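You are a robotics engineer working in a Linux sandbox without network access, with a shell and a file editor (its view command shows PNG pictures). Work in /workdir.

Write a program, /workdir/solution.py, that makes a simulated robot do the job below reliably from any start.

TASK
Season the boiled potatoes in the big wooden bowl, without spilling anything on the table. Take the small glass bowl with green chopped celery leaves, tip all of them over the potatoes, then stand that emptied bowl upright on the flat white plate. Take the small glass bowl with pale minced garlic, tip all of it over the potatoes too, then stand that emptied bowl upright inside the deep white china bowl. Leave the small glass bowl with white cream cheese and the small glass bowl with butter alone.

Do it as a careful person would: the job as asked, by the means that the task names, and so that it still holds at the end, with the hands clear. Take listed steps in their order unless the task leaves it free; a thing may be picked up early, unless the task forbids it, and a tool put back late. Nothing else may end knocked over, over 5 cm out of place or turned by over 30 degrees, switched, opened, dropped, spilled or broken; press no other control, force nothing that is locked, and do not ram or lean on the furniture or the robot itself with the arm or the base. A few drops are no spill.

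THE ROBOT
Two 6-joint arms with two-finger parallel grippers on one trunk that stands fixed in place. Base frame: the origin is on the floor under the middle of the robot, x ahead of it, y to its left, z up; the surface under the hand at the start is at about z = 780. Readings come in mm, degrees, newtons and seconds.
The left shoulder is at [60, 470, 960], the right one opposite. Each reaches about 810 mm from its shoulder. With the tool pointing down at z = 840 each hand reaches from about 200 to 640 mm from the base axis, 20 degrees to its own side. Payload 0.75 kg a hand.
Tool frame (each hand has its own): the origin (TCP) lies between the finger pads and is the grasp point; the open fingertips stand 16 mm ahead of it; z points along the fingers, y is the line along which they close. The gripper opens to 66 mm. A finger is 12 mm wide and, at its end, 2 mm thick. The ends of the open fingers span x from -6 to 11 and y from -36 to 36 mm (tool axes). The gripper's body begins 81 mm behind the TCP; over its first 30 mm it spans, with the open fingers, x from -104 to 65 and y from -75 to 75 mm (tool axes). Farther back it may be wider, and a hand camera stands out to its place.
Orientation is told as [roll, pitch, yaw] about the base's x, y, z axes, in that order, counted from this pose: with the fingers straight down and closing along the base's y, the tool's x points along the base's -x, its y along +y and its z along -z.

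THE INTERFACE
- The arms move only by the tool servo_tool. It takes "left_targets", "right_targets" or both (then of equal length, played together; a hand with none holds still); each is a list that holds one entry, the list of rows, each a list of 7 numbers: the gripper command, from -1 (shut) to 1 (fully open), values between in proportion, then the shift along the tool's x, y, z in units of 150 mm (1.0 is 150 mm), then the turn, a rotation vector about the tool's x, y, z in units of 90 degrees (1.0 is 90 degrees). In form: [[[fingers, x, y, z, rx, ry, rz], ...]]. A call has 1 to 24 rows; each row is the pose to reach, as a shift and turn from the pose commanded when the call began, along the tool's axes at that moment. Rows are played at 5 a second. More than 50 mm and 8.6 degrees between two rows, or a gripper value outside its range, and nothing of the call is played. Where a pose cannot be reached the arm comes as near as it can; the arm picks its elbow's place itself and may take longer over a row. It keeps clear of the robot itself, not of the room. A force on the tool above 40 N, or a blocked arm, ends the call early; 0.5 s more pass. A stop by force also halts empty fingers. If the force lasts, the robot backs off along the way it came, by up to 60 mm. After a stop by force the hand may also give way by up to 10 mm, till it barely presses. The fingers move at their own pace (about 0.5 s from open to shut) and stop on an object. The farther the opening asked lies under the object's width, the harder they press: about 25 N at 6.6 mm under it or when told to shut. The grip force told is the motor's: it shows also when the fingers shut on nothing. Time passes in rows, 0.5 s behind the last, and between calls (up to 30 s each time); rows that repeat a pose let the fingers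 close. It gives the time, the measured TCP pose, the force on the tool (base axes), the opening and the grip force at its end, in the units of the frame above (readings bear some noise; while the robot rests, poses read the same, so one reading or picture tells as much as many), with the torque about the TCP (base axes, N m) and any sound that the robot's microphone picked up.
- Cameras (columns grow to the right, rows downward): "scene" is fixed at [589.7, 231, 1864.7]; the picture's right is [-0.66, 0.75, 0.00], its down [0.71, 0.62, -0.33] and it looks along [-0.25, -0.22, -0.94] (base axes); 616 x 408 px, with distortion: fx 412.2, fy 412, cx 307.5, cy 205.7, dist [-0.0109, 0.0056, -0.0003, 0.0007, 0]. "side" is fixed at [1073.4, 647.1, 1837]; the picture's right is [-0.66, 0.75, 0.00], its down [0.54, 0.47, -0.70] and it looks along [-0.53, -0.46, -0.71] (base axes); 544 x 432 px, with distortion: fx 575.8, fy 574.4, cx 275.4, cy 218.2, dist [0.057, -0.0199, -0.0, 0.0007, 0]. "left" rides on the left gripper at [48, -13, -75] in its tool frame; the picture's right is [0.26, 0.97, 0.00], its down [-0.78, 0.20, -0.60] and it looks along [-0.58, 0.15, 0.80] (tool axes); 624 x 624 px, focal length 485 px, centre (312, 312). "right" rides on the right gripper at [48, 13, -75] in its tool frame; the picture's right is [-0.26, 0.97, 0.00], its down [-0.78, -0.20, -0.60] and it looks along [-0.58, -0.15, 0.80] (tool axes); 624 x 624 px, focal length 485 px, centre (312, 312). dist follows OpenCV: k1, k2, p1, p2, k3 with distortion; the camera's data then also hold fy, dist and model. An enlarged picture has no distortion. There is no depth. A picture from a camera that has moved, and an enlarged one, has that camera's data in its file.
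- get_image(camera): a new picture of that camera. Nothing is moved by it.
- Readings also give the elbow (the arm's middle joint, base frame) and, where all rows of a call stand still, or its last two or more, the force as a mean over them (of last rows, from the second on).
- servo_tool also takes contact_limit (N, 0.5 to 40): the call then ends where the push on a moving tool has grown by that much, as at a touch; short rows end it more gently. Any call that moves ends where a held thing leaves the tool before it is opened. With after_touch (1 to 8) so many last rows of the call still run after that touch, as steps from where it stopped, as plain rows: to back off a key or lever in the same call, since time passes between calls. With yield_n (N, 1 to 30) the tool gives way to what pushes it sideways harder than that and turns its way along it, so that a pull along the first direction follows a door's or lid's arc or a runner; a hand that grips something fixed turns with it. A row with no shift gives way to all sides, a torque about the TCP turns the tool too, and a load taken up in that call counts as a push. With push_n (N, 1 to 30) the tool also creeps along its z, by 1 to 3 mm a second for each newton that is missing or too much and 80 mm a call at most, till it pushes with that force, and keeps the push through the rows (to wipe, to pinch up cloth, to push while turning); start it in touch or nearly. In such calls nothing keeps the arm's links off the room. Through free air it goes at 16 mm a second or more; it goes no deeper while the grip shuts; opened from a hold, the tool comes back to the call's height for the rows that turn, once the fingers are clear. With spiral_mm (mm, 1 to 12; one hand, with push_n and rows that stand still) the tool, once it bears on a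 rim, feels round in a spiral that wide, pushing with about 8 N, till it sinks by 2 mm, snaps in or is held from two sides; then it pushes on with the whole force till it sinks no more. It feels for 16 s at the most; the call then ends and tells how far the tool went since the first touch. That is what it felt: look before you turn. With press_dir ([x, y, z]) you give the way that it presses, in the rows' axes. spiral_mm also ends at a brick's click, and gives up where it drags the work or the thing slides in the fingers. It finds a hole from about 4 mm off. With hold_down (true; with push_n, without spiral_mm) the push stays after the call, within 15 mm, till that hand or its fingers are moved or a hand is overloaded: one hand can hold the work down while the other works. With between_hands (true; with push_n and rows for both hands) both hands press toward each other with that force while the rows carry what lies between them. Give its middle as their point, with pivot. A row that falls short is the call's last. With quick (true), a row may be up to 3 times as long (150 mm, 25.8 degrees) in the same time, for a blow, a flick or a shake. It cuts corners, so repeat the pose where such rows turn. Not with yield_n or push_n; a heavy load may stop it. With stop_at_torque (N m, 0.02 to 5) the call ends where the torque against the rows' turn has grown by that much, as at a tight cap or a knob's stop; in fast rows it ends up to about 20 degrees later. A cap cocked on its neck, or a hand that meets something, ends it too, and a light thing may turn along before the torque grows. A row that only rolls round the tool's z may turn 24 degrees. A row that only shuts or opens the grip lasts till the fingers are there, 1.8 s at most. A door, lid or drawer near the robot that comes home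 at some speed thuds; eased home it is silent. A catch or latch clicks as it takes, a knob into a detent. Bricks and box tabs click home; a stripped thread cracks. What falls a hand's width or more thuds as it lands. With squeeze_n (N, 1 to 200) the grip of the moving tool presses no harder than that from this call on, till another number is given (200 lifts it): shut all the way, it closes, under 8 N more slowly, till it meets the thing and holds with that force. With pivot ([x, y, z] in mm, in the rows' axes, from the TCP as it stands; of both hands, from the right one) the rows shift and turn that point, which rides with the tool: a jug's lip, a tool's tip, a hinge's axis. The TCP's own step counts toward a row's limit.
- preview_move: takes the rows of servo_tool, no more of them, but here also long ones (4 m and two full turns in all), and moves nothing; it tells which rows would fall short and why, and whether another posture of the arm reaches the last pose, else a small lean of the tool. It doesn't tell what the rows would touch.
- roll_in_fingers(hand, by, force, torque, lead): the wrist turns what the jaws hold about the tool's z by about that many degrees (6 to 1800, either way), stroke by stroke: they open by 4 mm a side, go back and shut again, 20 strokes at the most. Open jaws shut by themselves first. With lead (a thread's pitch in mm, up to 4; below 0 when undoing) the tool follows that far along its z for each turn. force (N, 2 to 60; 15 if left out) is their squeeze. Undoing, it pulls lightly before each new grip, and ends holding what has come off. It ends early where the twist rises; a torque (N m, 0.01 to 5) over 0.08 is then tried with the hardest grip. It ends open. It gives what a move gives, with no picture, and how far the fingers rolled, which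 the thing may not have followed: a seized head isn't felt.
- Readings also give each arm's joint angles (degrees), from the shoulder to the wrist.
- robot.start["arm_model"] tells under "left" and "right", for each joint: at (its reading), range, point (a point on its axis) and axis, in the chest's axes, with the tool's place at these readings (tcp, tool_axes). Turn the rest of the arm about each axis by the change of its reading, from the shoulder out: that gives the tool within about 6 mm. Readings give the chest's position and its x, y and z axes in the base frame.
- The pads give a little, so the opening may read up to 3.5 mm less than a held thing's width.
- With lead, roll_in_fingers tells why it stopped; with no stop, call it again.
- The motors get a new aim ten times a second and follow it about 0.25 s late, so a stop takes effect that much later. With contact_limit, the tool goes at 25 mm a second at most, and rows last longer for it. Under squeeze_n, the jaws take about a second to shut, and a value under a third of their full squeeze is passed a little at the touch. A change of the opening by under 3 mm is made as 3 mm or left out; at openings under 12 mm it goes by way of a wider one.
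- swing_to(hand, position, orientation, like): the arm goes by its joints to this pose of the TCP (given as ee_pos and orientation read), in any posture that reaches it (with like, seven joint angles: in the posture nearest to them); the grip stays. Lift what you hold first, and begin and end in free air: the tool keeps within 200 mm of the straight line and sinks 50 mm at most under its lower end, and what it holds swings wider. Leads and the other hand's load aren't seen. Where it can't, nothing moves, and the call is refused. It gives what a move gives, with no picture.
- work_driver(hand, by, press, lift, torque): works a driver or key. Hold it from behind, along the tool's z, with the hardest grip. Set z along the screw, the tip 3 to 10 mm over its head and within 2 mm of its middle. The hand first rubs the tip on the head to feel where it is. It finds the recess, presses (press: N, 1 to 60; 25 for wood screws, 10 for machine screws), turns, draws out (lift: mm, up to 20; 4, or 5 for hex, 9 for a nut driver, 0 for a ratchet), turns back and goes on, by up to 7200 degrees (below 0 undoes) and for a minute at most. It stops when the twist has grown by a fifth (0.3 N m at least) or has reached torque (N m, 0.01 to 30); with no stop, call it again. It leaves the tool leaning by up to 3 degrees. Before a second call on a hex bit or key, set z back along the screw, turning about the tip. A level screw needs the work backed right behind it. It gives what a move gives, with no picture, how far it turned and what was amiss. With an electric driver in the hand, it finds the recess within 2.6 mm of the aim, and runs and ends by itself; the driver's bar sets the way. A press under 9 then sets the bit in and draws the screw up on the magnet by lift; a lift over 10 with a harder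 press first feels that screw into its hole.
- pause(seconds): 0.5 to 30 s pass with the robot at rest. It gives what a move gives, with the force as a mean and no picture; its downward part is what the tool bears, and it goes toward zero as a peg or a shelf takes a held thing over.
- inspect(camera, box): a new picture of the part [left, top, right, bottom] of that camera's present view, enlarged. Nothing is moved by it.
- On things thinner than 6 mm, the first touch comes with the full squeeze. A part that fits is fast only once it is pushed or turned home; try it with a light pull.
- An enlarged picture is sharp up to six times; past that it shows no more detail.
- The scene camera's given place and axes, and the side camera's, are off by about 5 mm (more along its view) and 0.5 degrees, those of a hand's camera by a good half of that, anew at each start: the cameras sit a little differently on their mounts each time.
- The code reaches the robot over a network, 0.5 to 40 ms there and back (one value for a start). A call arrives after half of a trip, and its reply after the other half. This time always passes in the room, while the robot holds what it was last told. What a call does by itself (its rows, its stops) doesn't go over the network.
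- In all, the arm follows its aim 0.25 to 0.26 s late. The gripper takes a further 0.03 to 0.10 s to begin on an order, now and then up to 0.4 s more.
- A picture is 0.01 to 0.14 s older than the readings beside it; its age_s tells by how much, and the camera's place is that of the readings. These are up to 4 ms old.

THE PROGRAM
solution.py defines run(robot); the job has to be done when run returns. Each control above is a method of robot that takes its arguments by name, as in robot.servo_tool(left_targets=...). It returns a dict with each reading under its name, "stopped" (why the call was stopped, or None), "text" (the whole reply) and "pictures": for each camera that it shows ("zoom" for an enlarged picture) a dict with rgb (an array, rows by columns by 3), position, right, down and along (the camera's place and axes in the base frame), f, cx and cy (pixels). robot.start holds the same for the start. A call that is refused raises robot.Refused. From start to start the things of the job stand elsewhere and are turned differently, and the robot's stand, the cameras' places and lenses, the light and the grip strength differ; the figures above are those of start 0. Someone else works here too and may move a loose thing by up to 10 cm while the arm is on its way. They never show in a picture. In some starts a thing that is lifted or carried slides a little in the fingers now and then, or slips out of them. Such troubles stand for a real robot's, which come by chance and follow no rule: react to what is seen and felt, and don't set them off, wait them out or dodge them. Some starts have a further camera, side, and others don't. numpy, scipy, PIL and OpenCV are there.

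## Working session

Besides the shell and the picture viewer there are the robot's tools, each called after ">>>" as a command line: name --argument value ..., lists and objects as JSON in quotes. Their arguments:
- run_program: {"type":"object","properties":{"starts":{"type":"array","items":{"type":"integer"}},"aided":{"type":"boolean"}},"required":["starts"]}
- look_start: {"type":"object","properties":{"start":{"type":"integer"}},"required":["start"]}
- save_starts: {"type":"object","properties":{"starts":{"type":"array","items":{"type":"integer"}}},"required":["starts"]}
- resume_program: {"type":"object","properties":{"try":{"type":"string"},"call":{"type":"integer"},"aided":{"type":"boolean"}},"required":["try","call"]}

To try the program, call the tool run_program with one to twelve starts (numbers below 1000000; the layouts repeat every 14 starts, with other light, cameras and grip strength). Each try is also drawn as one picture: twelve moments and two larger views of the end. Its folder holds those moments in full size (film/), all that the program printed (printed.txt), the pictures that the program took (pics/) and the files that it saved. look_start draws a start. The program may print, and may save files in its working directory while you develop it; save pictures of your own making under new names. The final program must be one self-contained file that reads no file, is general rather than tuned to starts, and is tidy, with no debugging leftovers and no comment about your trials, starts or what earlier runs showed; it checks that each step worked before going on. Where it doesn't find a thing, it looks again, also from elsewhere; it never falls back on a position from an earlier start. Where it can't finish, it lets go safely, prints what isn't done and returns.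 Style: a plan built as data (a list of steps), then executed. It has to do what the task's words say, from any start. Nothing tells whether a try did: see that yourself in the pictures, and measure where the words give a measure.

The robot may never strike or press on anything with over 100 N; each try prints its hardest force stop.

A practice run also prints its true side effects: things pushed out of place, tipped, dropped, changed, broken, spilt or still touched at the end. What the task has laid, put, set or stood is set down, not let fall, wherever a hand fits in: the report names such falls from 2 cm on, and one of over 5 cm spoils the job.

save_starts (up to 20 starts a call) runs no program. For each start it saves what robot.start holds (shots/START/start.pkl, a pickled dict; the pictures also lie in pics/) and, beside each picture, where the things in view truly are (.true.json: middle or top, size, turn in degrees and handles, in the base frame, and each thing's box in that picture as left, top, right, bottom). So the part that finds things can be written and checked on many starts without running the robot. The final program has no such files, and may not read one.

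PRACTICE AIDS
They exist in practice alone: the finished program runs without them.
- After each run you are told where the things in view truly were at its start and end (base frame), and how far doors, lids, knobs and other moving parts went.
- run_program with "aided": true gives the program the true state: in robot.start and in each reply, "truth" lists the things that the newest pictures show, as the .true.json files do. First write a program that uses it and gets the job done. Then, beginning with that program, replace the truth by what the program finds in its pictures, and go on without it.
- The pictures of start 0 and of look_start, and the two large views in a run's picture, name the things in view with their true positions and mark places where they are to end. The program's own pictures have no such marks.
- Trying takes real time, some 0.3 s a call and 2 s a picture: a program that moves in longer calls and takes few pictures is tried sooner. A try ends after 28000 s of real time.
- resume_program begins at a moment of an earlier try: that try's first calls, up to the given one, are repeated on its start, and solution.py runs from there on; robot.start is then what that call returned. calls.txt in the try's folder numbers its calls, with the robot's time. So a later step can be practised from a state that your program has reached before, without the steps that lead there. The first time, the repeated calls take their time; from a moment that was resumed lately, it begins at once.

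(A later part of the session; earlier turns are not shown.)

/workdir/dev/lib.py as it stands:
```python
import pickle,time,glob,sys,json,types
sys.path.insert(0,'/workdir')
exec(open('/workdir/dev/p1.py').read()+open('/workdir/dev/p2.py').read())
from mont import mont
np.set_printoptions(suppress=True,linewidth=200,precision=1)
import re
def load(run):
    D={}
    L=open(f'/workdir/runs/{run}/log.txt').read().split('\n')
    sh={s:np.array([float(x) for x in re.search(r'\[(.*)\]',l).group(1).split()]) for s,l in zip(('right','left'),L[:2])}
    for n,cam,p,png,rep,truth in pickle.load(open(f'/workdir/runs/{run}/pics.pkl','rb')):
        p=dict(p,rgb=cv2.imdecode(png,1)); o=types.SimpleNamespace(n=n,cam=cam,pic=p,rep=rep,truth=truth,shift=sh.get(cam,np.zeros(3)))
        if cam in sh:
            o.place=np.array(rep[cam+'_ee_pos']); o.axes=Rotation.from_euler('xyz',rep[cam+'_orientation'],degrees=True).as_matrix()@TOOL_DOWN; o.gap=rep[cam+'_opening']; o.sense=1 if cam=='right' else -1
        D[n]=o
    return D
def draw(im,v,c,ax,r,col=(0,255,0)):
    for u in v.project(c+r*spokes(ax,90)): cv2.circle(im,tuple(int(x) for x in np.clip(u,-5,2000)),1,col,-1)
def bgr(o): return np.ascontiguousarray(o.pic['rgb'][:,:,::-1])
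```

```bash
cd /workdir; cat dev/p3.py; cat dev/e7.py; cat dev/build.sh; cat dev/hook.py; ls runs 2>/dev/null | tail -30; ls
```

```text
# ---------------------------------------------------------------- finding things

TABLE_MIDDLE = np.array([480.0, 20.0, TABLE])
TILES = [np.array([x, y, FILL_Z]) for x in (360.0, 640.0) for y in (-300.0, 30.0, 360.0)]
LOOKOUTS = [np.array([280.0, y, 1110.0]) for y in (100.0, 330.0)]


class Scene:
    """Where the middles of the rims are, as the fixed cameras tell."""

    def __init__(self, robot, arms):
        self.robot, self.arms = robot, arms
        self.cameras = [name for name in ("scene", "side") if name in robot.start["pictures"]]
        self.places = {}
        self.bystanders = []     # spoon and jug as cylinders, with x and y counted from the wooden bowl
        self.bias = np.zeros(3)  # from a place in these pictures to the same place for the hands

    def look(self, camera):
        return View(self.robot.get_image(camera=camera)["pictures"][camera])

    def enlarge(self, camera, wide, centre, half):
        corners = wide.project(centre + 1.1 * half * spokes(UP, 12))
        low = np.clip(corners.min(0), 0, wide.size - 20)
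        high = np.clip(corners.max(0), low + 20, wide.size)
        reply = self.robot.inspect(camera=camera, box=[int(v) for v in (*low, *high)])
        return View(reply["pictures"]["zoom"], white=wide.white)

    def hand_views(self):
        """Pictures that the free hands take from high over the table."""
        for arm in self.arms:
            for lookout in LOOKOUTS if arm.gap > 0 else []:
                arm.swing_to(lookout * [1, -arm.sense, 1], TOOL_DOWN)
                view = arm.look()
                arm.park()
                yield view, TABLE_MIDDLE, 520

    def wide_views(self):
        for camera in self.cameras:
            yield self.look(camera), TABLE_MIDDLE, 520
        yield from self.hand_views()

    def close_views(self, tiles):
        for camera in self.cameras:
            wide = self.look(camera)
            for tile in tiles:
                yield self.enlarge(camera, wide, tile, 215), tile, 200
        yield from self.hand_views()

    def find_vessels(self, vessels):
        missing = list(vessels)
        for view, centre, reach in self.wide_views():
            for vessel in list(missing):
                score, place = match_vessel(view, vessel, at_height(centre, vessel.rim_z), reach)
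                if score > 0.66:
                    self.places[vessel] = place
                    missing.remove(vessel)
                    if vessel is WOOD:
                        self.bystanders = self.find_bystanders(view, place) or self.bystanders
            if not missing:
                return
        raise Setback(f"the {missing[0].name} isn't to be seen")

    @staticmethod
    def find_bystanders(view, wood):
        """The spoon that leans in the wooden bowl, and the jug beside it."""
        grid, image, valid = view.plan(wood + 25 * UP, 260, 2.0)
        spoon = (grid - wood)[colour_mask("purple", image, view.white) & valid]
        cells = np.unique(np.round(spoon[:, :2] / 15), axis=0) * 15
        found = [(x, y, 16.0, WOOD.rim_z + 10 + 0.6 * np.clip(np.hypot(x, y) - WOOD.radius, -50, 75)) for x, y in cells]
        score, jug = match_vessel(view, JUG, at_height(wood, JUG.rim_z), 260)
        return found + ([(*(jug - wood)[:2], 100.0, TABLE + 120)] if score > 0.55 else [])

    def find_filled(self, glass, hint):
        for view, centre, reach in self.close_views(sorted(TILES, key=lambda tile: apart(tile, hint))):
            share, patch = match_filling(view, glass, centre, reach, self.places[WOOD])
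            if share > 0.6:
                score, place = match_ring(view, at_height(patch, glass.rim_z), 25)
                if score > 0.45:
                    self.places[glass] = place
                    return
        raise Setback(f"the {glass.name} isn't to be seen")

    def find_emptied(self, glass, hint, reach):
        for view, _, _ in self.close_views([hint]):
            score, place = match_ring(view, hint, reach)
            if score > 0.4:
                self.places[glass] = place
                return
        raise Setback(f"the emptied {glass.name} isn't to be seen")

    def still_there(self, vessel):
        """Whether a vessel that a hand partly hides shows where it was."""
        for camera in self.cameras:
            score, place = match_vessel(self.look(camera), vessel, self.places[vessel], 120)
            if score > 0.3:
                return apart(place, self.places[vessel]) < (15 if camera == self.cameras[0] else 35)
        return False

    def offset(self, arm):
        return self.bias + arm.rise * UP

    def place(self, vessel, arm):
        return self.places[vessel] + self.offset(arm)

    def obstacles(self, arm, *but):
        """All that stands about, as cylinders (x, y, radius, top) where that arm will meet them."""
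        wood = self.places[WOOD]
        cylinders = [(*place[:2], vessel.radius + 2, place[2]) for vessel, place in self.places.items() if vessel not in but]
        cylinders += [(wood[0] + x, wood[1] + y, radius, top) for x, y, radius, top in self.bystanders]
        return np.array(cylinders) + np.insert(self.offset(arm), 2, 0.0)


# ---------------------------------------------------------------- doing the steps

WIDE_GAP, SLIM_GAP, NARROW_GAP = 34.0, 16.0, 7.0  # openings of the jaws on the way in and out
EMPTY_JAWS = 1.0                                  # a glass wall keeps them wider than this
SAFE_DEPTH = -1.0                                 # a shallower pinch is renewed before tipping
ATTEMPTS = 6


@dataclass
class Bowl:
    """How far the work on one glass bowl has got."""
    arm: Arm = None
    grip: Grip = None          # while it is held
    origin: np.ndarray = None  # where the hand took it from
    pattern: np.ndarray = None  # of its filling, as the hand's camera saw it then
    takings: int = 0
    tippings: int = 0
    emptied: bool = False
    stood: bool = False
    checked: bool = False


class Job:
    def __init__(self, robot):
        self.arms = [Arm(robot, side) for side in ("right", "left")]
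        for arm in self.arms:
            if arm.side in robot.start["pictures"]:
                arm.calibrate(robot.start["pictures"][arm.side])
        self.scene = Scene(robot, self.arms)
        self.bowls = {step.glass: Bowl() for step in PLAN}

    def due(self, step):
        bowl = self.bowls[step.glass]
        done = {"take": bowl.grip is not None or bowl.stood, "tip": bowl.emptied, "stand": bowl.stood, "check": bowl.checked}
        return not done[step.action]

    # ---- take

    def take(self, step):
        glass, target, bowl, scene = step.glass, step.target, self.bowls[step.glass], self.scene
        before = scene.places.get(glass)
        for arm in self.arms:
            arm.park()
        scene.find_vessels([WOOD, PLATE, CHINA])
        if bowl.tippings:
            scene.find_emptied(glass, at_height(before, glass.rim_z), 110)
        else:
            scene.find_filled(glass, scene.places[target] if before is None else before)
        seen = scene.places[glass]
        arm = bowl.arm = min(self.arms, key=lambda a: sum(apart(a.linkage.shoulder, scene.places[v]) for v in (glass, target)))
        housed = apart(seen, scene.places[target]) < target.radius - GLASS_FOOT
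        guess = scene.place(glass, arm) + housed * target.floor * UP
        grip = Grip(arm.sense)
        azimuth = choose_azimuth(arm, grip, guess, scene.obstacles(arm, glass, target if housed else None))
        if azimuth is None:
            raise Setback(f"there is no room for the hand at the {glass.name}")
        arm.gap = JAW_SPAN
        arm.swing_to(*grip.overlooking(guess, azimuth))

        rim, axis = self.spot_glass(arm.look(), guess, 50)
        seen_twice = before is not None and apart(before, seen) < 6
        if apart(rim, guess) > 28 and not seen_twice:
            raise Setback(f"the {glass.name} isn't where it was seen")
        rim = arm.place + arm.level(axis) @ (rim - arm.place)
        rim = self.pinch(arm, azimuth, rim, tight=housed and target.room < 15)
        if not bowl.tippings:
            scene.bias, arm.rise = FLAT * (rim - seen), rim[2] - glass.rim_z
        bowl.grip, bowl.origin = Grip(arm.sense, rim[2] - arm.place[2]), rim
        bowl.takings += 1
        bowl.pattern = bowl.grip.pattern(arm.look_past_fingers(), *arm.pose)

    @staticmethod
    def spot_glass(view, guess, reach, height_known=False):
        """The middle and axis of a standing glass bowl's rim, as a hand's camera shows it."""
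        score, centre = match_glass(view, guess, reach, 0.0 if height_known else 0.12)
        share, centre, axis = fit_glass(view, centre, 0.4 if height_known else 8.0)
        if score < 0.2 or share < 0.25 or angle_between(axis, UP) > 14:
            raise Setback("no upright glass bowl shows under the hand")
        return centre, axis

    def pinch(self, arm, azimuth, rim, tight):
        """Come down with a finger on either side of the wall, and shut them; gives the rim's last place.
        The jaws narrow while their tips are above the filling, so that none of it gets between them and the wall."""
        grip = Grip(arm.sense, flare=GLASS_FLARE - 6 * tight)

        def come_to(*heights):
            place, axes = grip.upright(rim, azimuth)
            for height in heights:
                arm.steer(place - height * axes[:, 2], axes)
            return place, axes

        arm.gap = WIDE_GAP
        come_to(NEAR + 20, NEAR)
        rim = self.spot_glass(arm.look(), rim, 14, height_known=True)[0]
        arm.gap = SLIM_GAP if tight else WIDE_GAP
        come_to(NEAR - 15, 15)
        rim = self.spot_glass(arm.look(), rim, 10, height_known=True)[0]
        place, axes = grip.upright(rim, azimuth)
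        if abs((place - arm.place) @ axes[:, 1]) > 5:
            come_to(13)
        arm.set_jaws(NARROW_GAP)
        come_to(6, 0)
        arm.set_jaws(0.0)
        if not EMPTY_JAWS < arm.opening < NARROW_GAP or arm.place[2] > place[2] + 8:
            raise Setback("the fingers didn't get the glass bowl's wall")
        return rim

    def carry(self, glass, place, axes):
        """Take the bowl to that pose of the hand, above what stands between."""
        bowl = self.bowls[glass]
        arm, grip = bowl.arm, bowl.grip
        start, end = grip.rim(*arm.pose), grip.rim(place, axes)
        height = carry_height(start, end, self.scene.obstacles(arm, glass)) + SAG
        first = grip.upright(at_height(start, max(height, start[2])), grip.azimuth(arm.axes))
        arm.follow([first, (place + max(0.0, height - end[2]) * UP, axes), (place, axes)])
        if arm.opening < EMPTY_JAWS:
            raise Setback(f"the {glass.name} has slipped out of the fingers")

    def look_from_aside(self, glass, vessel):
        """Hold the bowl aside, so that the fixed cameras can find that vessel anew; tells whether it has moved."""
        bowl, before = self.bowls[glass], self.scene.places[vessel]
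        arm = bowl.arm
        aside = at_height(arm.linkage.shoulder + 470 * heading(-5 * arm.sense), TABLE + 200)
        self.carry(glass, *bowl.grip.upright(aside, -65 * arm.sense))
        self.scene.find_vessels([vessel])
        return apart(before, self.scene.places[vessel]) > 8

    def put_back(self, glass):
        bowl = self.bowls[glass]
        arm = bowl.arm
        azimuth = choose_azimuth(arm, bowl.grip, bowl.origin, self.scene.obstacles(arm, glass), arm.pose)
        azimuth = bowl.grip.azimuth(arm.axes) if azimuth is None else azimuth
        self.carry(glass, *bowl.grip.upright(bowl.origin + NEAR * UP, azimuth))
        self.scene.places[glass] = self.set_down(bowl, bowl.origin, azimuth) - self.scene.offset(arm)

    # ---- tip

    def tip(self, step):
        glass, bowl, scene = step.glass, self.bowls[step.glass], self.scene
        arm = bowl.arm
        poses = choose_pour(arm, bowl.grip, scene.place(step.target, arm), scene.obstacles(arm, glass), arm.pose)
        if poses is None:
            raise Setback(f"the arm can't tip the {glass.name} over the potatoes")
        self.carry(glass, *poses[0])
        if not bowl.tippings:
            bowl.grip = bowl.grip.as_slid(bowl.pattern, arm.look_past_fingers(), *arm.pose)
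        if bowl.grip.depth < SAFE_DEPTH and bowl.takings < 3:
            self.put_back(glass)
            raise Setback(f"the {glass.name} has slid in the fingers")
        if not scene.still_there(step.target):
            self.look_from_aside(glass, step.target)
            raise Setback(f"the {step.target.name} wasn't where it had been seen")
        try:
            arm.follow(poses, stride=20.0, twist=7.0)
            place, axes = poses[-1]
            arm.play([(place + lift * UP, axes) for lift in (0, 0, 14, -6, 14, -6, 14, 0, 0)])
            bowl.tippings += 1
            bowl.emptied = True
        finally:
            reached = np.argmin([np.linalg.norm(turn_vector(arm.axes.T @ axes)) for _, axes in poses])
            arm.follow(poses[reached::-1], stride=30.0, twist=8.4)

    # ---- stand

    def stand(self, step):
        glass, target, bowl, scene = step.glass, step.target, self.bowls[step.glass], self.scene
        arm = bowl.arm
        seat = (target.floor + GLASS_HEIGHT - target.height) * UP
        goal = scene.place(target, arm)
        azimuth = choose_azimuth(arm, bowl.grip, goal + seat, scene.obstacles(arm, glass, target), arm.pose)
        if azimuth is None:
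            raise Setback(f"there is no room for the hand at the {target.name}")
        leaning = turn(-28 * heading(azimuth + 90)) @ bowl.grip.upright(goal, azimuth)[1]
        lookout = bowl.grip.holding(at_height(goal, TABLE + arm.rise + 150), leaning)
        self.carry(glass, *lookout)
        view = arm.look_past_fingers()
        view.mask(view.project(bowl.grip.rim(*arm.pose) + (GLASS_RADIUS + 2) * spokes(arm.axes @ bowl.grip.axis, 60)))
        score, seen = match_vessel(view, target, goal, 40, step=1.0, least=0.22)
        if score > 0.45:
            goal = seen
        elif self.look_from_aside(glass, target):
            raise Setback(f"the {target.name} wasn't where it had been seen")
        else:
            self.carry(glass, *lookout)
        arm.steer(*bowl.grip.upright(goal + (GLASS_HEIGHT + 15) * UP, azimuth), stride=20.0)
        rim = self.set_down(bowl, goal + seat, azimuth, tight=target.room < 15)
        scene.places[glass] = rim - scene.offset(arm)

        view = arm.look()
        rim = self.spot_glass(view, rim, 30)[0]
        score, seen = match_vessel(view, target, at_height(goal, rim[2] - seat[2]), 40, step=1.0, least=0.3)
        if score > 0.45 and apart(rim, seen) > target.room + 12 and bowl.takings < 4:
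            raise Setback(f"the {glass.name} stands off the middle of the {target.name}")
        if shows_leftovers(view, glass, rim) and bowl.tippings < 2:
            bowl.emptied = False
            raise Setback(f"something is left in the {glass.name}")
        bowl.stood = True

    @staticmethod
    def set_down(bowl, rim, azimuth, tight=False):
        """Lower the bowl till it bears, let go and draw the fingers out; gives the rim's place.
        Where it is tight, the hand leans in over the bowl."""
        arm, grip = bowl.arm, bowl.grip
        place, axes = grip.upright(rim, azimuth)
        if tight:
            inward = unit(FLAT * (rim - place))
            lean = turn(5 * np.cross(UP, inward))
            edge = rim - GLASS_HEIGHT * UP + GLASS_FOOT * inward
            place, axes = edge + lean @ (place - edge) + 2 * inward, lean @ axes
        for height in (36, 22):
            arm.steer(place + height * UP, axes, stride=10.0)
        free = [min(arm.resistance(), 6.0)]
        while arm.resistance() < np.median(free) + 4.2:
            free.append(arm.resistance())
            if len(free) > 14:
                raise Setback("the glass bowl met nothing to stand on")
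            arm.shift(-4 * UP)
        if arm.place[2] > place[2] + 27:
            raise Setback("the glass bowl met something too soon")
        rim = grip.rim(*arm.pose)
        arm.shift((arm.resistance() - np.median(free)) * UP)
        bowl.grip = None
        Job.withdraw(arm)
        arm.steer(*grip.overlooking(rim, azimuth), stride=20.0)
        return rim

    @staticmethod
    def withdraw(arm):
        """Open the jaws a little and draw them back along the fingers, then open them wide."""
        arm.set_jaws(max(arm.gap, SLIM_GAP))
        arm.shift(-(SAG + NEAR + 10) * arm.axes[:, 2], stride=10.0)
        arm.gap = JAW_SPAN

    # ---- check

    def check(self, step):
        bowl, scene = self.bowls[step.glass], self.scene
        for arm in self.arms:
            arm.park()
        scene.find_vessels([step.target])
        seat = at_height(scene.places[step.target], step.glass.rim_z + step.target.floor)
        try:
            scene.find_emptied(step.glass, seat, step.target.room + 20)
        except Setback:
            bowl.stood = False
            raise
        bowl.checked = True

    # ---- when something has gone wrong

    def recover(self, step):
        """Note a bowl that has got away, and bring an empty hand up into free air."""
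        bowl = self.bowls[step.glass]
        arm = bowl.arm
        if arm is None:
            return
        if bowl.grip is not None and arm.opening < EMPTY_JAWS:
            self.scene.places[step.glass] = at_height(bowl.grip.rim(*arm.pose) - self.scene.bias, step.glass.rim_z)
            bowl.grip = None
        if bowl.grip is None and arm.gap < JAW_SPAN:
            self.withdraw(arm)
            arm.shift((HOVER - NEAR) * UP)

    def clear_hands(self):
        """Put a bowl that is still held back where it came from, and swing the arms aside."""
        for glass, bowl in self.bowls.items():
            if bowl.grip is not None:
                self.put_back(glass)
        for arm in self.arms:
            arm.park()


def attempt(robot, action, *arguments):
    """Run an action; print what went wrong with it and tell whether it worked."""
    try:
        action(*arguments)
        return True
    except (Setback, robot.Refused) as trouble:
        print(f"Trouble: {trouble}.")
        return False


def run(robot):
    job = Job(robot)
    failures = dict.fromkeys(PLAN, 0)
    while (step := next(filter(job.due, PLAN), None)) is not None:
        if attempt(robot, getattr(job, step.action), step):
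            continue
        failures[step] += 1
        attempt(robot, job.recover, step)
        if failures[step] >= ATTEMPTS:
            for _ in range(3):
                if attempt(robot, job.clear_hands):
                    break
                attempt(robot, job.recover, step)
            print("Not done: " + "; ".join(s.words for s in PLAN if job.due(s)) + ".")
            return
    print("Both bowls are emptied over the potatoes and stand in their places.")
import pickle
def run(robot):
    np.set_printoptions(suppress=True,linewidth=200,precision=1)
    V=open('/workdir/tmp/variants').read().split(); open('/workdir/tmp/variants','w').write(' '.join(V[1:])); sq=float(V[0]); print('squeeze',sq)
    S={'r':robot.start}; side='right' if robot.start['right_opening']<10 else 'left'; P=[]; sense=1 if side=='right' else -1
    def ax(): return Rotation.from_euler('xyz',S['r'][side+'_orientation'],degrees=True).as_matrix()@TOOL_DOWN
    A=ax(); out=[]
    def go(d,n,**k):
        S['r']=robot.servo_tool(**{side+'_targets':[[[-1,*(A.T@np.array(d,float)*(i+1)/n/150).tolist(),0,0,0] for i in range(n)]]},**k)
    def lg(t):
        r=robot.get_image(camera=side); p=np.array(S['r'][side+'_ee_pos'])
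        G=[t for t in r['truth'] if t['name']=='small glass bowl']
        g=min(G,key=lambda t:np.linalg.norm(t['centre']-p)) if G else dict(centre=p,tilt=-1)
        P.append(r['pictures'][side]['rgb']); v=View(r['pictures'][side]); v.mask_fingers(p,ax(),3)
        if 'pat' in S: sc=max(cv2.matchTemplate(Grip(sense,10-s).pattern(v,p,ax(),21.),S['pat'],cv2.TM_CCOEFF_NORMED).max() for s in range(-4,16,2))
        else: sc=1
        S['pat']=Grip(sense).pattern(v,p,ax())
        out.append('%s g%.1f f%.0f z%.0f T%d m%.0f%s'%(t,S['r'][side+'_opening'],S['r'][side+'_grasp_force'],((np.array(g['centre'])-p)@ax())[2],g['tilt'],sc*10,' STOP '+S['r']['stopped'] if S['r']['stopped'] else ''))
    go([0,0,0],7,squeeze_n=sq); lg('0')
    go([0,0,150],6); lg('a')
    for k in range(14):
        if S['r'][side+'_opening']<1: break
        go([-120*(-1)**k,0,0],5); lg(k)
    print(' | '.join(out))
    pickle.dump(P,open('e6.pkl','wb'))
cd /workdir
cat dev/p1.py dev/p2.py dev/p3.py > solution.py
[ "$1" = dev ] && cat dev/hook.py >> solution.py
python3 -c "import solution" && wc -l solution.py


# ================= development logging (not part of the final program)
import pickle as _pk, time as _tm, traceback as _tb
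np.set_printoptions(suppress=True, linewidth=220, precision=1)
_L=[]; _S={'n':0,'pic':None}
def _log(*a): _L.append(' '.join(str(x) for x in a))
def _fmt(r):
    if isinstance(r,tuple): return ' '.join(_fmt(x) for x in r)
    if isinstance(r,(float,np.floating)): return '%.2f'%r
    if isinstance(r,np.ndarray) and r.shape==(3,) and abs(np.linalg.norm(r)-1)<1e-3: return 'ax'+str((np.degrees(np.arcsin(r))[:2]).round(1))
    return str(r)
def _wrap(name,show=lambda a:''):
    f=globals()[name]
    def g(*a,**k):
        r=f(*a,**k); _log('   ',name,show(a),_fmt(r)); return r
    globals()[name]=g
_wrap('match_vessel',lambda a:a[1].name+' guess '+str(a[2])); _wrap('match_filling',lambda a:a[1].name); _wrap('match_ring'); _wrap('match_glass',lambda a:'guess '+str(a[1])); _wrap('fit_glass'); _wrap('match_fingers'); _wrap('choose_azimuth'); _wrap('shows_leftovers')
_play=Arm.play
def _play2(self,poses):
    try: _play(self,poses)
    finally: _log('  #%d %s n%d'%(_S['n'],self.side[0],len(poses)),self.place,'lag',self.place-self.told[0],turn_vector(self.axes@self.told[1].T),'F',self.force,'gap %.1f'%self.opening,'q',self.joints.round(),'res %.1f'%self.resistance(),'t %.0f'%_S.get('t',0))
Arm.play=_play2
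for _n in ('take','tip','stand','check','recover','clear_hands','put_back','look_from_aside'):
    def _mk(n):
        f=getattr(Job,n)
        def g(self,*a):
            _log('==',n,getattr(a[0],'words',None) or a[0].name if a else '')
            try: return f(self,*a)
            except Exception as e: _log('!!',repr(e)); raise
        setattr(Job,n,g)
    _mk(_n)
_slid=Grip.as_slid
def _slid2(self,*a):
    r=_slid(self,*a); _log('    grip %.1f -> %.1f'%(self.depth,r.depth),'nomatch' if r is self else ''); return r
Grip.as_slid=_slid2
class _Proxy:
    def __init__(s,r): s._r=r; s.start=r.start; s.Refused=r.Refused; s.D=[]; s.last=r.start
    def __getattr__(s,n):
        f=getattr(s._r,n)
        def g(**k):
            _S['n']+=1; r=f(**k)
            if 'clock' in r: _S['t']=r['clock']; s.last=r
            if r.get('stopped') or 'ound' in r.get('text','') or 'thud' in r.get('text',''): _log('  TEXT',r.get('stopped'),[l for l in r['text'].split('\n') if 'ound' in l or 'thud' in l or 'stop' in l])
            if n in('get_image','inspect'):
                T=[(t['name'].split()[-2][:5] if t['name']!='side plate' else 'plate',t['centre'],t['tilt']) for t in r.get('truth') or [] if t['name'] in('small glass bowl','wooden bowl','side plate','serving dish')]
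                _log('  #%d PIC'%_S['n'],n,k['camera'],' '.join('%s%s/%s'%(a,[int(v) for v in b],c) for a,b,c in T).replace(', ',','))
                p=next(iter(r['pictures'].values()))
                s.D.append((_S['n'],k['camera'],{a:b for a,b in p.items() if a!='rgb'},cv2.imencode('.png',np.asarray(p['rgb']))[1],{a:b for a,b in s.last.items() if a not in('pictures','text','truth')},r.get('truth')))
            return r
        return g
_run=run
def run(robot):
    p=_Proxy(robot)
    try: _run(p)
    except Exception: _log(_tb.format_exc()); print(_tb.format_exc()[-600:])
    open('log.txt','w').write('\n'.join(_L)+'\n'); _pk.dump(p.D,open('pics.pkl','wb'))
007_start24
007_start25
008_start25
009_start25
010_start25
011_start25
012_start25
013_start20
013_start25
013_start26
013_start27
014_start21
015_start21
015_start26
015_start27
016_start25
016_start26
016_start27
017_start28
017_start29
017_start30
017_start31
017_start32
017_start33
017_start34
017_start35
018_start25
019_start25
020_start25
021_start25
dev
mont.py
pics
runs
shots
solution.py
start0
tmp
```

```bash
cd /workdir; cat dev/p1.py dev/p2.py dev/e7.py > solution.py; echo 16 16 16 16 200 200 > tmp/variants; cat dev/e7v.py; sed -n 54,58p runs/017_start28/calls.txt | cut -c1-200
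```

```text
exec(open('/workdir/dev/lib.py').read())
ims=[]; idx=[int(x) for x in sys.argv[1].split(',')]
for run in sys.argv[2:]:
    P=pickle.load(open(f'/workdir/runs/{run}/e6.pkl','rb'))
    for i in idx:
        im=(255*(np.asarray(P[min(i,len(P)-1)])[:,:,::-1]/255.)**0.7).astype(np.uint8)[20:420]; im=cv2.resize(im,None,fx=.55,fy=.55,interpolation=cv2.INTER_AREA)
        cv2.putText(im,run[:3]+' %d'%i,(2,12),0,0.45,(0,255,255),1); ims.append(im)
cv2.imwrite('/workdir/tmp/a.png',mont(ims,len(idx)))
54 73.7 s servo_tool
55 74.5 s servo_tool
56 75.2 s servo_tool
57 76.7 s servo_tool
58 76.8 s get_image
```

>>> resume_program --try "017_start28" --call 56 --aided true

```text
start 28: the program ran to its end; ended at 103 s after 32 calls; force stops 0; side effects: herb bowl is still touched; picture: runs/022_start28/film.png
truly, at the start (base frame, mm): small glass bowl middle [550.0, -230.0, 801.0], turned -90.0 degrees; wooden bowl middle [530.0, 0.0, 822.0], turned -90.0 degrees; side plate middle [388.0, -296.0, 790.0], turned 93.0 degrees; small glass bowl middle [541.0, 316.0, 801.0], turned -7.0 degrees; serving dish middle [371.0, 265.0, 814.0], turned 61.0 degrees; serving spoon middle [434.0, -4.0, 845.0], turned -134.0 degrees; potato piece middle [457.0, 11.0, 798.0], turned -89.0 degrees; potato piece middle [481.0, -2.0, 815.0], turned -97.0 degrees; potato piece middle [520.0, 45.0, 814.0], turned -86.0 degrees; potato piece middle [487.0, -59.0, 800.0], turned -90.0 degrees; potato piece middle [482.0, 5.0, 796.0], turned -92.0 degrees; potato piece middle [502.0, 24.0, 797.0], turned -91.0 degrees; potato piece middle [473.0, -19.0, 798.0], turned -93.0 degrees; potato piece middle [513.0, 0.0, 811.0], turned -85.0 degrees; potato piece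 middle [504.0, -75.0, 801.0], turned -92.0 degrees; potato piece middle [509.0, -40.0, 814.0], turned -89.0 degrees
truly, at the end (base frame, mm): small glass bowl middle [548.0, -231.0, 942.0], turned -89.0 degrees; wooden bowl middle [530.0, 0.0, 822.0], turned -90.0 degrees; side plate middle [388.0, -296.0, 790.0], turned 93.0 degrees; small glass bowl middle [541.0, 316.0, 801.0], turned -7.0 degrees; serving dish middle [371.0, 265.0, 814.0], turned 61.0 degrees; potato piece middle [539.0, -93.0, 807.0], turned -90.0 degrees; potato piece middle [548.0, -81.0, 802.0], turned -95.0 degrees; potato piece middle [504.0, -75.0, 801.0], turned -92.0 degrees; potato piece middle [531.0, -61.0, 814.0], turned -83.0 degrees; potato piece middle [556.0, -59.0, 816.0], turned -80.0 degrees; potato piece middle [587.0, -68.0, 812.0], turned -89.0 degrees; potato piece middle [520.0, -66.0, 793.0], turned -90.0 degrees; potato piece middle [487.0, -59.0, 800.0], turned -90.0 degrees; potato piece middle [509.0, -40.0, 814.0], turned -89.0 degrees; potato piece middle [540.0, -38.0, 814.0], turned -91.0 degrees; potato piece middle [584.0, -48.0, 797.0], turned -70.0 degrees
squeeze 16.0
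0 g3.4 f13 z26 T0 m10 | a g3.4 f13 z30 T4 m2 | 0 g3.4 f13 z29 T3 m6 | 1 g3.4 f13 z30 T2 m6 | 2 g3.4 f13 z30 T3 m6 | 3 g3.4 f12 z30 T2 m6 | 4 g3.4 f13 z29 T3 m6 | 5 g3.4 f13 z30 T2 m7 | 6 g3.4 f13 z30 T3 m6 | 7 g3.4 f13 z30 T2 m7 | 8 g3.4 f13 z30 T3 m6 | 9 g3.4 f13 z30 T2 m6 | 10 g3.1 f12 z30 T4 m4 | 11 g3.1 f12 z31 T3 m6 | 12 g3.1 f12 z30 T4 m6 | 13 g3.1 f12 z31 T3 m6
```

>>> resume_program --try "017_start29" --call 91 --aided true

```text
start 29: the program ran to its end; ended at 153 s after 32 calls; force stops 0; side effects: herb bowl is still touched; picture: runs/023_start29/film.png
truly, at the start (base frame, mm): small glass bowl middle [500.0, -230.0, 801.0], turned -90.0 degrees; wooden bowl middle [480.0, 0.0, 822.0], turned -90.0 degrees; side plate middle [345.0, -240.0, 790.0], turned -90.0 degrees; small glass bowl middle [490.0, 230.0, 801.0], turned -90.0 degrees; serving dish middle [330.0, 312.0, 814.0], turned -25.0 degrees; serving spoon middle [384.0, -4.0, 845.0], turned -134.0 degrees; potato piece middle [470.0, 45.0, 814.0], turned -86.0 degrees; potato piece middle [407.0, 11.0, 798.0], turned -89.0 degrees; potato piece middle [437.0, -59.0, 800.0], turned -90.0 degrees; potato piece middle [431.0, -2.0, 815.0], turned -97.0 degrees; potato piece middle [421.0, 25.0, 795.0], turned -89.0 degrees; potato piece middle [423.0, -19.0, 798.0], turned -93.0 degrees; potato piece middle [459.0, -40.0, 814.0], turned -89.0 degrees; potato piece middle [454.0, -75.0, 801.0], turned -92.0 degrees; potato piece middle [452.0, 24.0, 797.0], turned -91.0 degrees; potato piece middle [444.0, -38.0, 794.0], turned -98.0 degrees
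truly, at the end (base frame, mm): small glass bowl middle [495.0, -232.0, 936.0], turned -84.0 degrees; wooden bowl middle [480.0, 0.0, 822.0], turned -90.0 degrees; side plate middle [345.0, -240.0, 790.0], turned -90.0 degrees; small glass bowl middle [490.0, 230.0, 801.0], turned -90.0 degrees; serving dish middle [330.0, 312.0, 814.0], turned -25.0 degrees; potato piece middle [489.0, -93.0, 807.0], turned -90.0 degrees; potato piece middle [498.0, -81.0, 802.0], turned -95.0 degrees; potato piece middle [454.0, -75.0, 801.0], turned -92.0 degrees; potato piece middle [481.0, -61.0, 814.0], turned -83.0 degrees; potato piece middle [506.0, -59.0, 816.0], turned -80.0 degrees; potato piece middle [537.0, -68.0, 812.0], turned -89.0 degrees; potato piece middle [470.0, -66.0, 793.0], turned -90.0 degrees; potato piece middle [437.0, -59.0, 800.0], turned -90.0 degrees; potato piece middle [459.0, -40.0, 814.0], turned -89.0 degrees; potato piece middle [490.0, -38.0, 814.0], turned -91.0 degrees; potato piece middle [534.0, -48.0, 797.0], turned -70.0 degrees
truly, parts that move: kitchen scale tare button slides from 0 (shut) to 2 (open) mm: -0 at the start, -0 to -0 on the way, -0 at the end
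squeeze 16.0
0 g3.2 f17 z22 T2 m10 | a g2.8 f15 z23 T2 m2 | 0 g2.7 f16 z23 T2 m7 | 1 g2.7 f16 z23 T1 m6 | 2 g2.7 f15 z23 T2 m6 | 3 g2.7 f15 z23 T1 m6 | 4 g2.7 f15 z23 T2 m6 | 5 g2.5 f15 z28 T1 m4 | 6 g2.5 f14 z28 T2 m6 | 7 g2.5 f14 z28 T1 m7 | 8 g2.5 f14 z33 T2 m5 | 9 g2.5 f14 z34 T2 m7 | 10 g2.5 f14 z33 T2 m6 | 11 g2.5 f14 z33 T2 m7 | 12 g2.5 f14 z33 T2 m7 | 13 g2.5 f14 z34 T2 m7
```

>>> resume_program --try "017_start31" --call 52 --aided true

```text
start 31: the program ran to its end; ended at 99 s after 32 calls; force stops 0; side effects: herb bowl is still touched; picture: runs/024_start31/film.png
truly, at the start (base frame, mm): small glass bowl middle [550.0, -230.0, 801.0], turned -90.0 degrees; wooden bowl middle [530.0, 0.0, 822.0], turned -90.0 degrees; side plate middle [395.0, -240.0, 790.0], turned -90.0 degrees; small glass bowl middle [545.0, 264.0, 801.0], turned 3.0 degrees; serving dish middle [366.0, 296.0, 814.0], turned -111.0 degrees; serving spoon middle [434.0, -4.0, 845.0], turned -134.0 degrees; potato piece middle [457.0, 11.0, 798.0], turned -89.0 degrees; potato piece middle [481.0, -2.0, 815.0], turned -97.0 degrees; potato piece middle [473.0, -19.0, 798.0], turned -93.0 degrees; potato piece middle [487.0, -59.0, 800.0], turned -90.0 degrees; potato piece middle [509.0, -40.0, 814.0], turned -89.0 degrees; potato piece middle [471.0, 25.0, 795.0], turned -89.0 degrees; potato piece middle [504.0, -75.0, 801.0], turned -92.0 degrees; potato piece middle [520.0, 45.0, 814.0], turned -86.0 degrees; potato piece middle [482.0, 5.0, 796.0], turned -92.0 degrees; potato piece middle [494.0, -38.0, 794.0], turned -98.0 degrees
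truly, at the end (base frame, mm): small glass bowl middle [540.0, -229.0, 947.0], turned -87.0 degrees; wooden bowl middle [530.0, 0.0, 822.0], turned -90.0 degrees; side plate middle [395.0, -240.0, 790.0], turned -90.0 degrees; small glass bowl middle [545.0, 264.0, 801.0], turned 3.0 degrees; serving dish middle [366.0, 296.0, 814.0], turned -111.0 degrees; potato piece middle [539.0, -93.0, 807.0], turned -90.0 degrees; potato piece middle [548.0, -81.0, 802.0], turned -95.0 degrees; potato piece middle [504.0, -75.0, 801.0], turned -92.0 degrees; potato piece middle [531.0, -61.0, 814.0], turned -83.0 degrees; potato piece middle [556.0, -59.0, 816.0], turned -80.0 degrees; potato piece middle [587.0, -68.0, 812.0], turned -89.0 degrees; potato piece middle [520.0, -66.0, 793.0], turned -90.0 degrees; potato piece middle [487.0, -59.0, 800.0], turned -90.0 degrees; potato piece middle [509.0, -40.0, 814.0], turned -89.0 degrees; potato piece middle [548.0, -56.0, 794.0], turned -104.0 degrees; potato piece middle [540.0, -38.0, 814.0], turned -91.0 degrees
squeeze 16.0
0 g3.4 f16 z18 T0 m10 | a g3.0 f14 z18 T5 m2 | 0 g3.0 f14 z19 T4 m5 | 1 g3.0 f14 z18 T4 m5 | 2 g3.0 f14 z18 T4 m4 | 3 g3.0 f14 z18 T4 m5 | 4 g3.0 f14 z18 T4 m4 | 5 g3.0 f14 z18 T4 m5 | 6 g3.0 f14 z19 T4 m5 | 7 g3.0 f13 z19 T4 m6 | 8 g3.0 f14 z18 T4 m5 | 9 g3.0 f14 z19 T4 m5 | 10 g2.7 f14 z18 T4 m4 | 11 g3.0 f14 z18 T4 m5 | 12 g2.7 f14 z18 T4 m5 | 13 g3.0 f14 z19 T4 m5
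```

>>> resume_program --try "017_start31" --call 138 --aided true

```text
start 31: the program ran to its end; ended at 221 s after 32 calls; force stops 0; side effects: garlic bowl is still touched; something was spilt; picture: runs/025_start31/film.png
truly, at the start (base frame, mm): small glass bowl middle [550.0, -230.0, 801.0], turned -90.0 degrees; wooden bowl middle [530.0, 0.0, 822.0], turned -90.0 degrees; side plate middle [395.0, -240.0, 790.0], turned -90.0 degrees; small glass bowl middle [545.0, 264.0, 801.0], turned 3.0 degrees; serving dish middle [366.0, 296.0, 814.0], turned -111.0 degrees; serving spoon middle [434.0, -4.0, 845.0], turned -134.0 degrees; potato piece middle [457.0, 11.0, 798.0], turned -89.0 degrees; potato piece middle [481.0, -2.0, 815.0], turned -97.0 degrees; potato piece middle [473.0, -19.0, 798.0], turned -93.0 degrees; potato piece middle [487.0, -59.0, 800.0], turned -90.0 degrees; potato piece middle [509.0, -40.0, 814.0], turned -89.0 degrees; potato piece middle [471.0, 25.0, 795.0], turned -89.0 degrees; potato piece middle [504.0, -75.0, 801.0], turned -92.0 degrees; potato piece middle [520.0, 45.0, 814.0], turned -86.0 degrees; potato piece middle [482.0, 5.0, 796.0], turned -92.0 degrees; potato piece middle [494.0, -38.0, 794.0], turned -98.0 degrees
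truly, at the end (base frame, mm): small glass bowl middle [399.0, -248.0, 807.0], turned -75.0 degrees; wooden bowl middle [530.0, 0.0, 822.0], turned -90.0 degrees; side plate middle [391.0, -239.0, 790.0], turned -92.0 degrees; small glass bowl middle [544.0, 267.0, 947.0], turned 7.0 degrees; serving dish middle [366.0, 296.0, 814.0], turned -111.0 degrees; measuring jug middle [696.0, 166.0, 833.0], turned -65.0 degrees; potato piece middle [551.0, 69.0, 803.0], turned -92.0 degrees; potato piece middle [582.0, 70.0, 805.0], turned -91.0 degrees; potato piece middle [569.0, 48.0, 817.0], turned -81.0 degrees; potato piece middle [520.0, 45.0, 814.0], turned -86.0 degrees; potato piece middle [528.0, 42.0, 796.0], turned -89.0 degrees; potato piece middle [547.0, 47.0, 791.0], turned -104.0 degrees; potato piece middle [579.0, 47.0, 796.0], turned -92.0 degrees; potato piece middle [534.0, 22.0, 809.0], turned -97.0 degrees; potato piece middle [502.0, 24.0, 797.0], turned -91.0 degrees; potato piece middle [565.0, 28.0, 797.0], turned -89.0 degrees
truly, parts that move: salt spout flap turns from 0 (shut) to 55 (open) degrees: -0 at the start, -0 to -0 on the way, -0 at the end
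squeeze 16.0
0 g3.4 f16 z21 T0 m10 | a g3.4 f16 z22 T3 m3 | 0 g3.4 f15 z23 T2 m2 | 1 g3.4 f16 z23 T1 m3 | 2 g3.4 f15 z22 T2 m2 | 3 g3.4 f15 z23 T1 m3 | 4 g3.4 f15 z23 T2 m2 | 5 g3.4 f15 z23 T2 m3 | 6 g3.4 f16 z23 T2 m2 | 7 g3.4 f16 z23 T1 m3 | 8 g3.4 f15 z23 T2 m2 | 9 g3.4 f15 z23 T2 m3 | 10 g3.4 f15 z22 T2 m2 | 11 g3.4 f15 z23 T1 m3 | 12 g3.4 f15 z22 T2 m3 | 13 g3.4 f15 z23 T1 m3
```

```bash
cd /workdir; python3 dev/e7v.py 0,1,2,8,15 022_start28 023_start29 024_start31 025_start31
```

```text
(no output)
```

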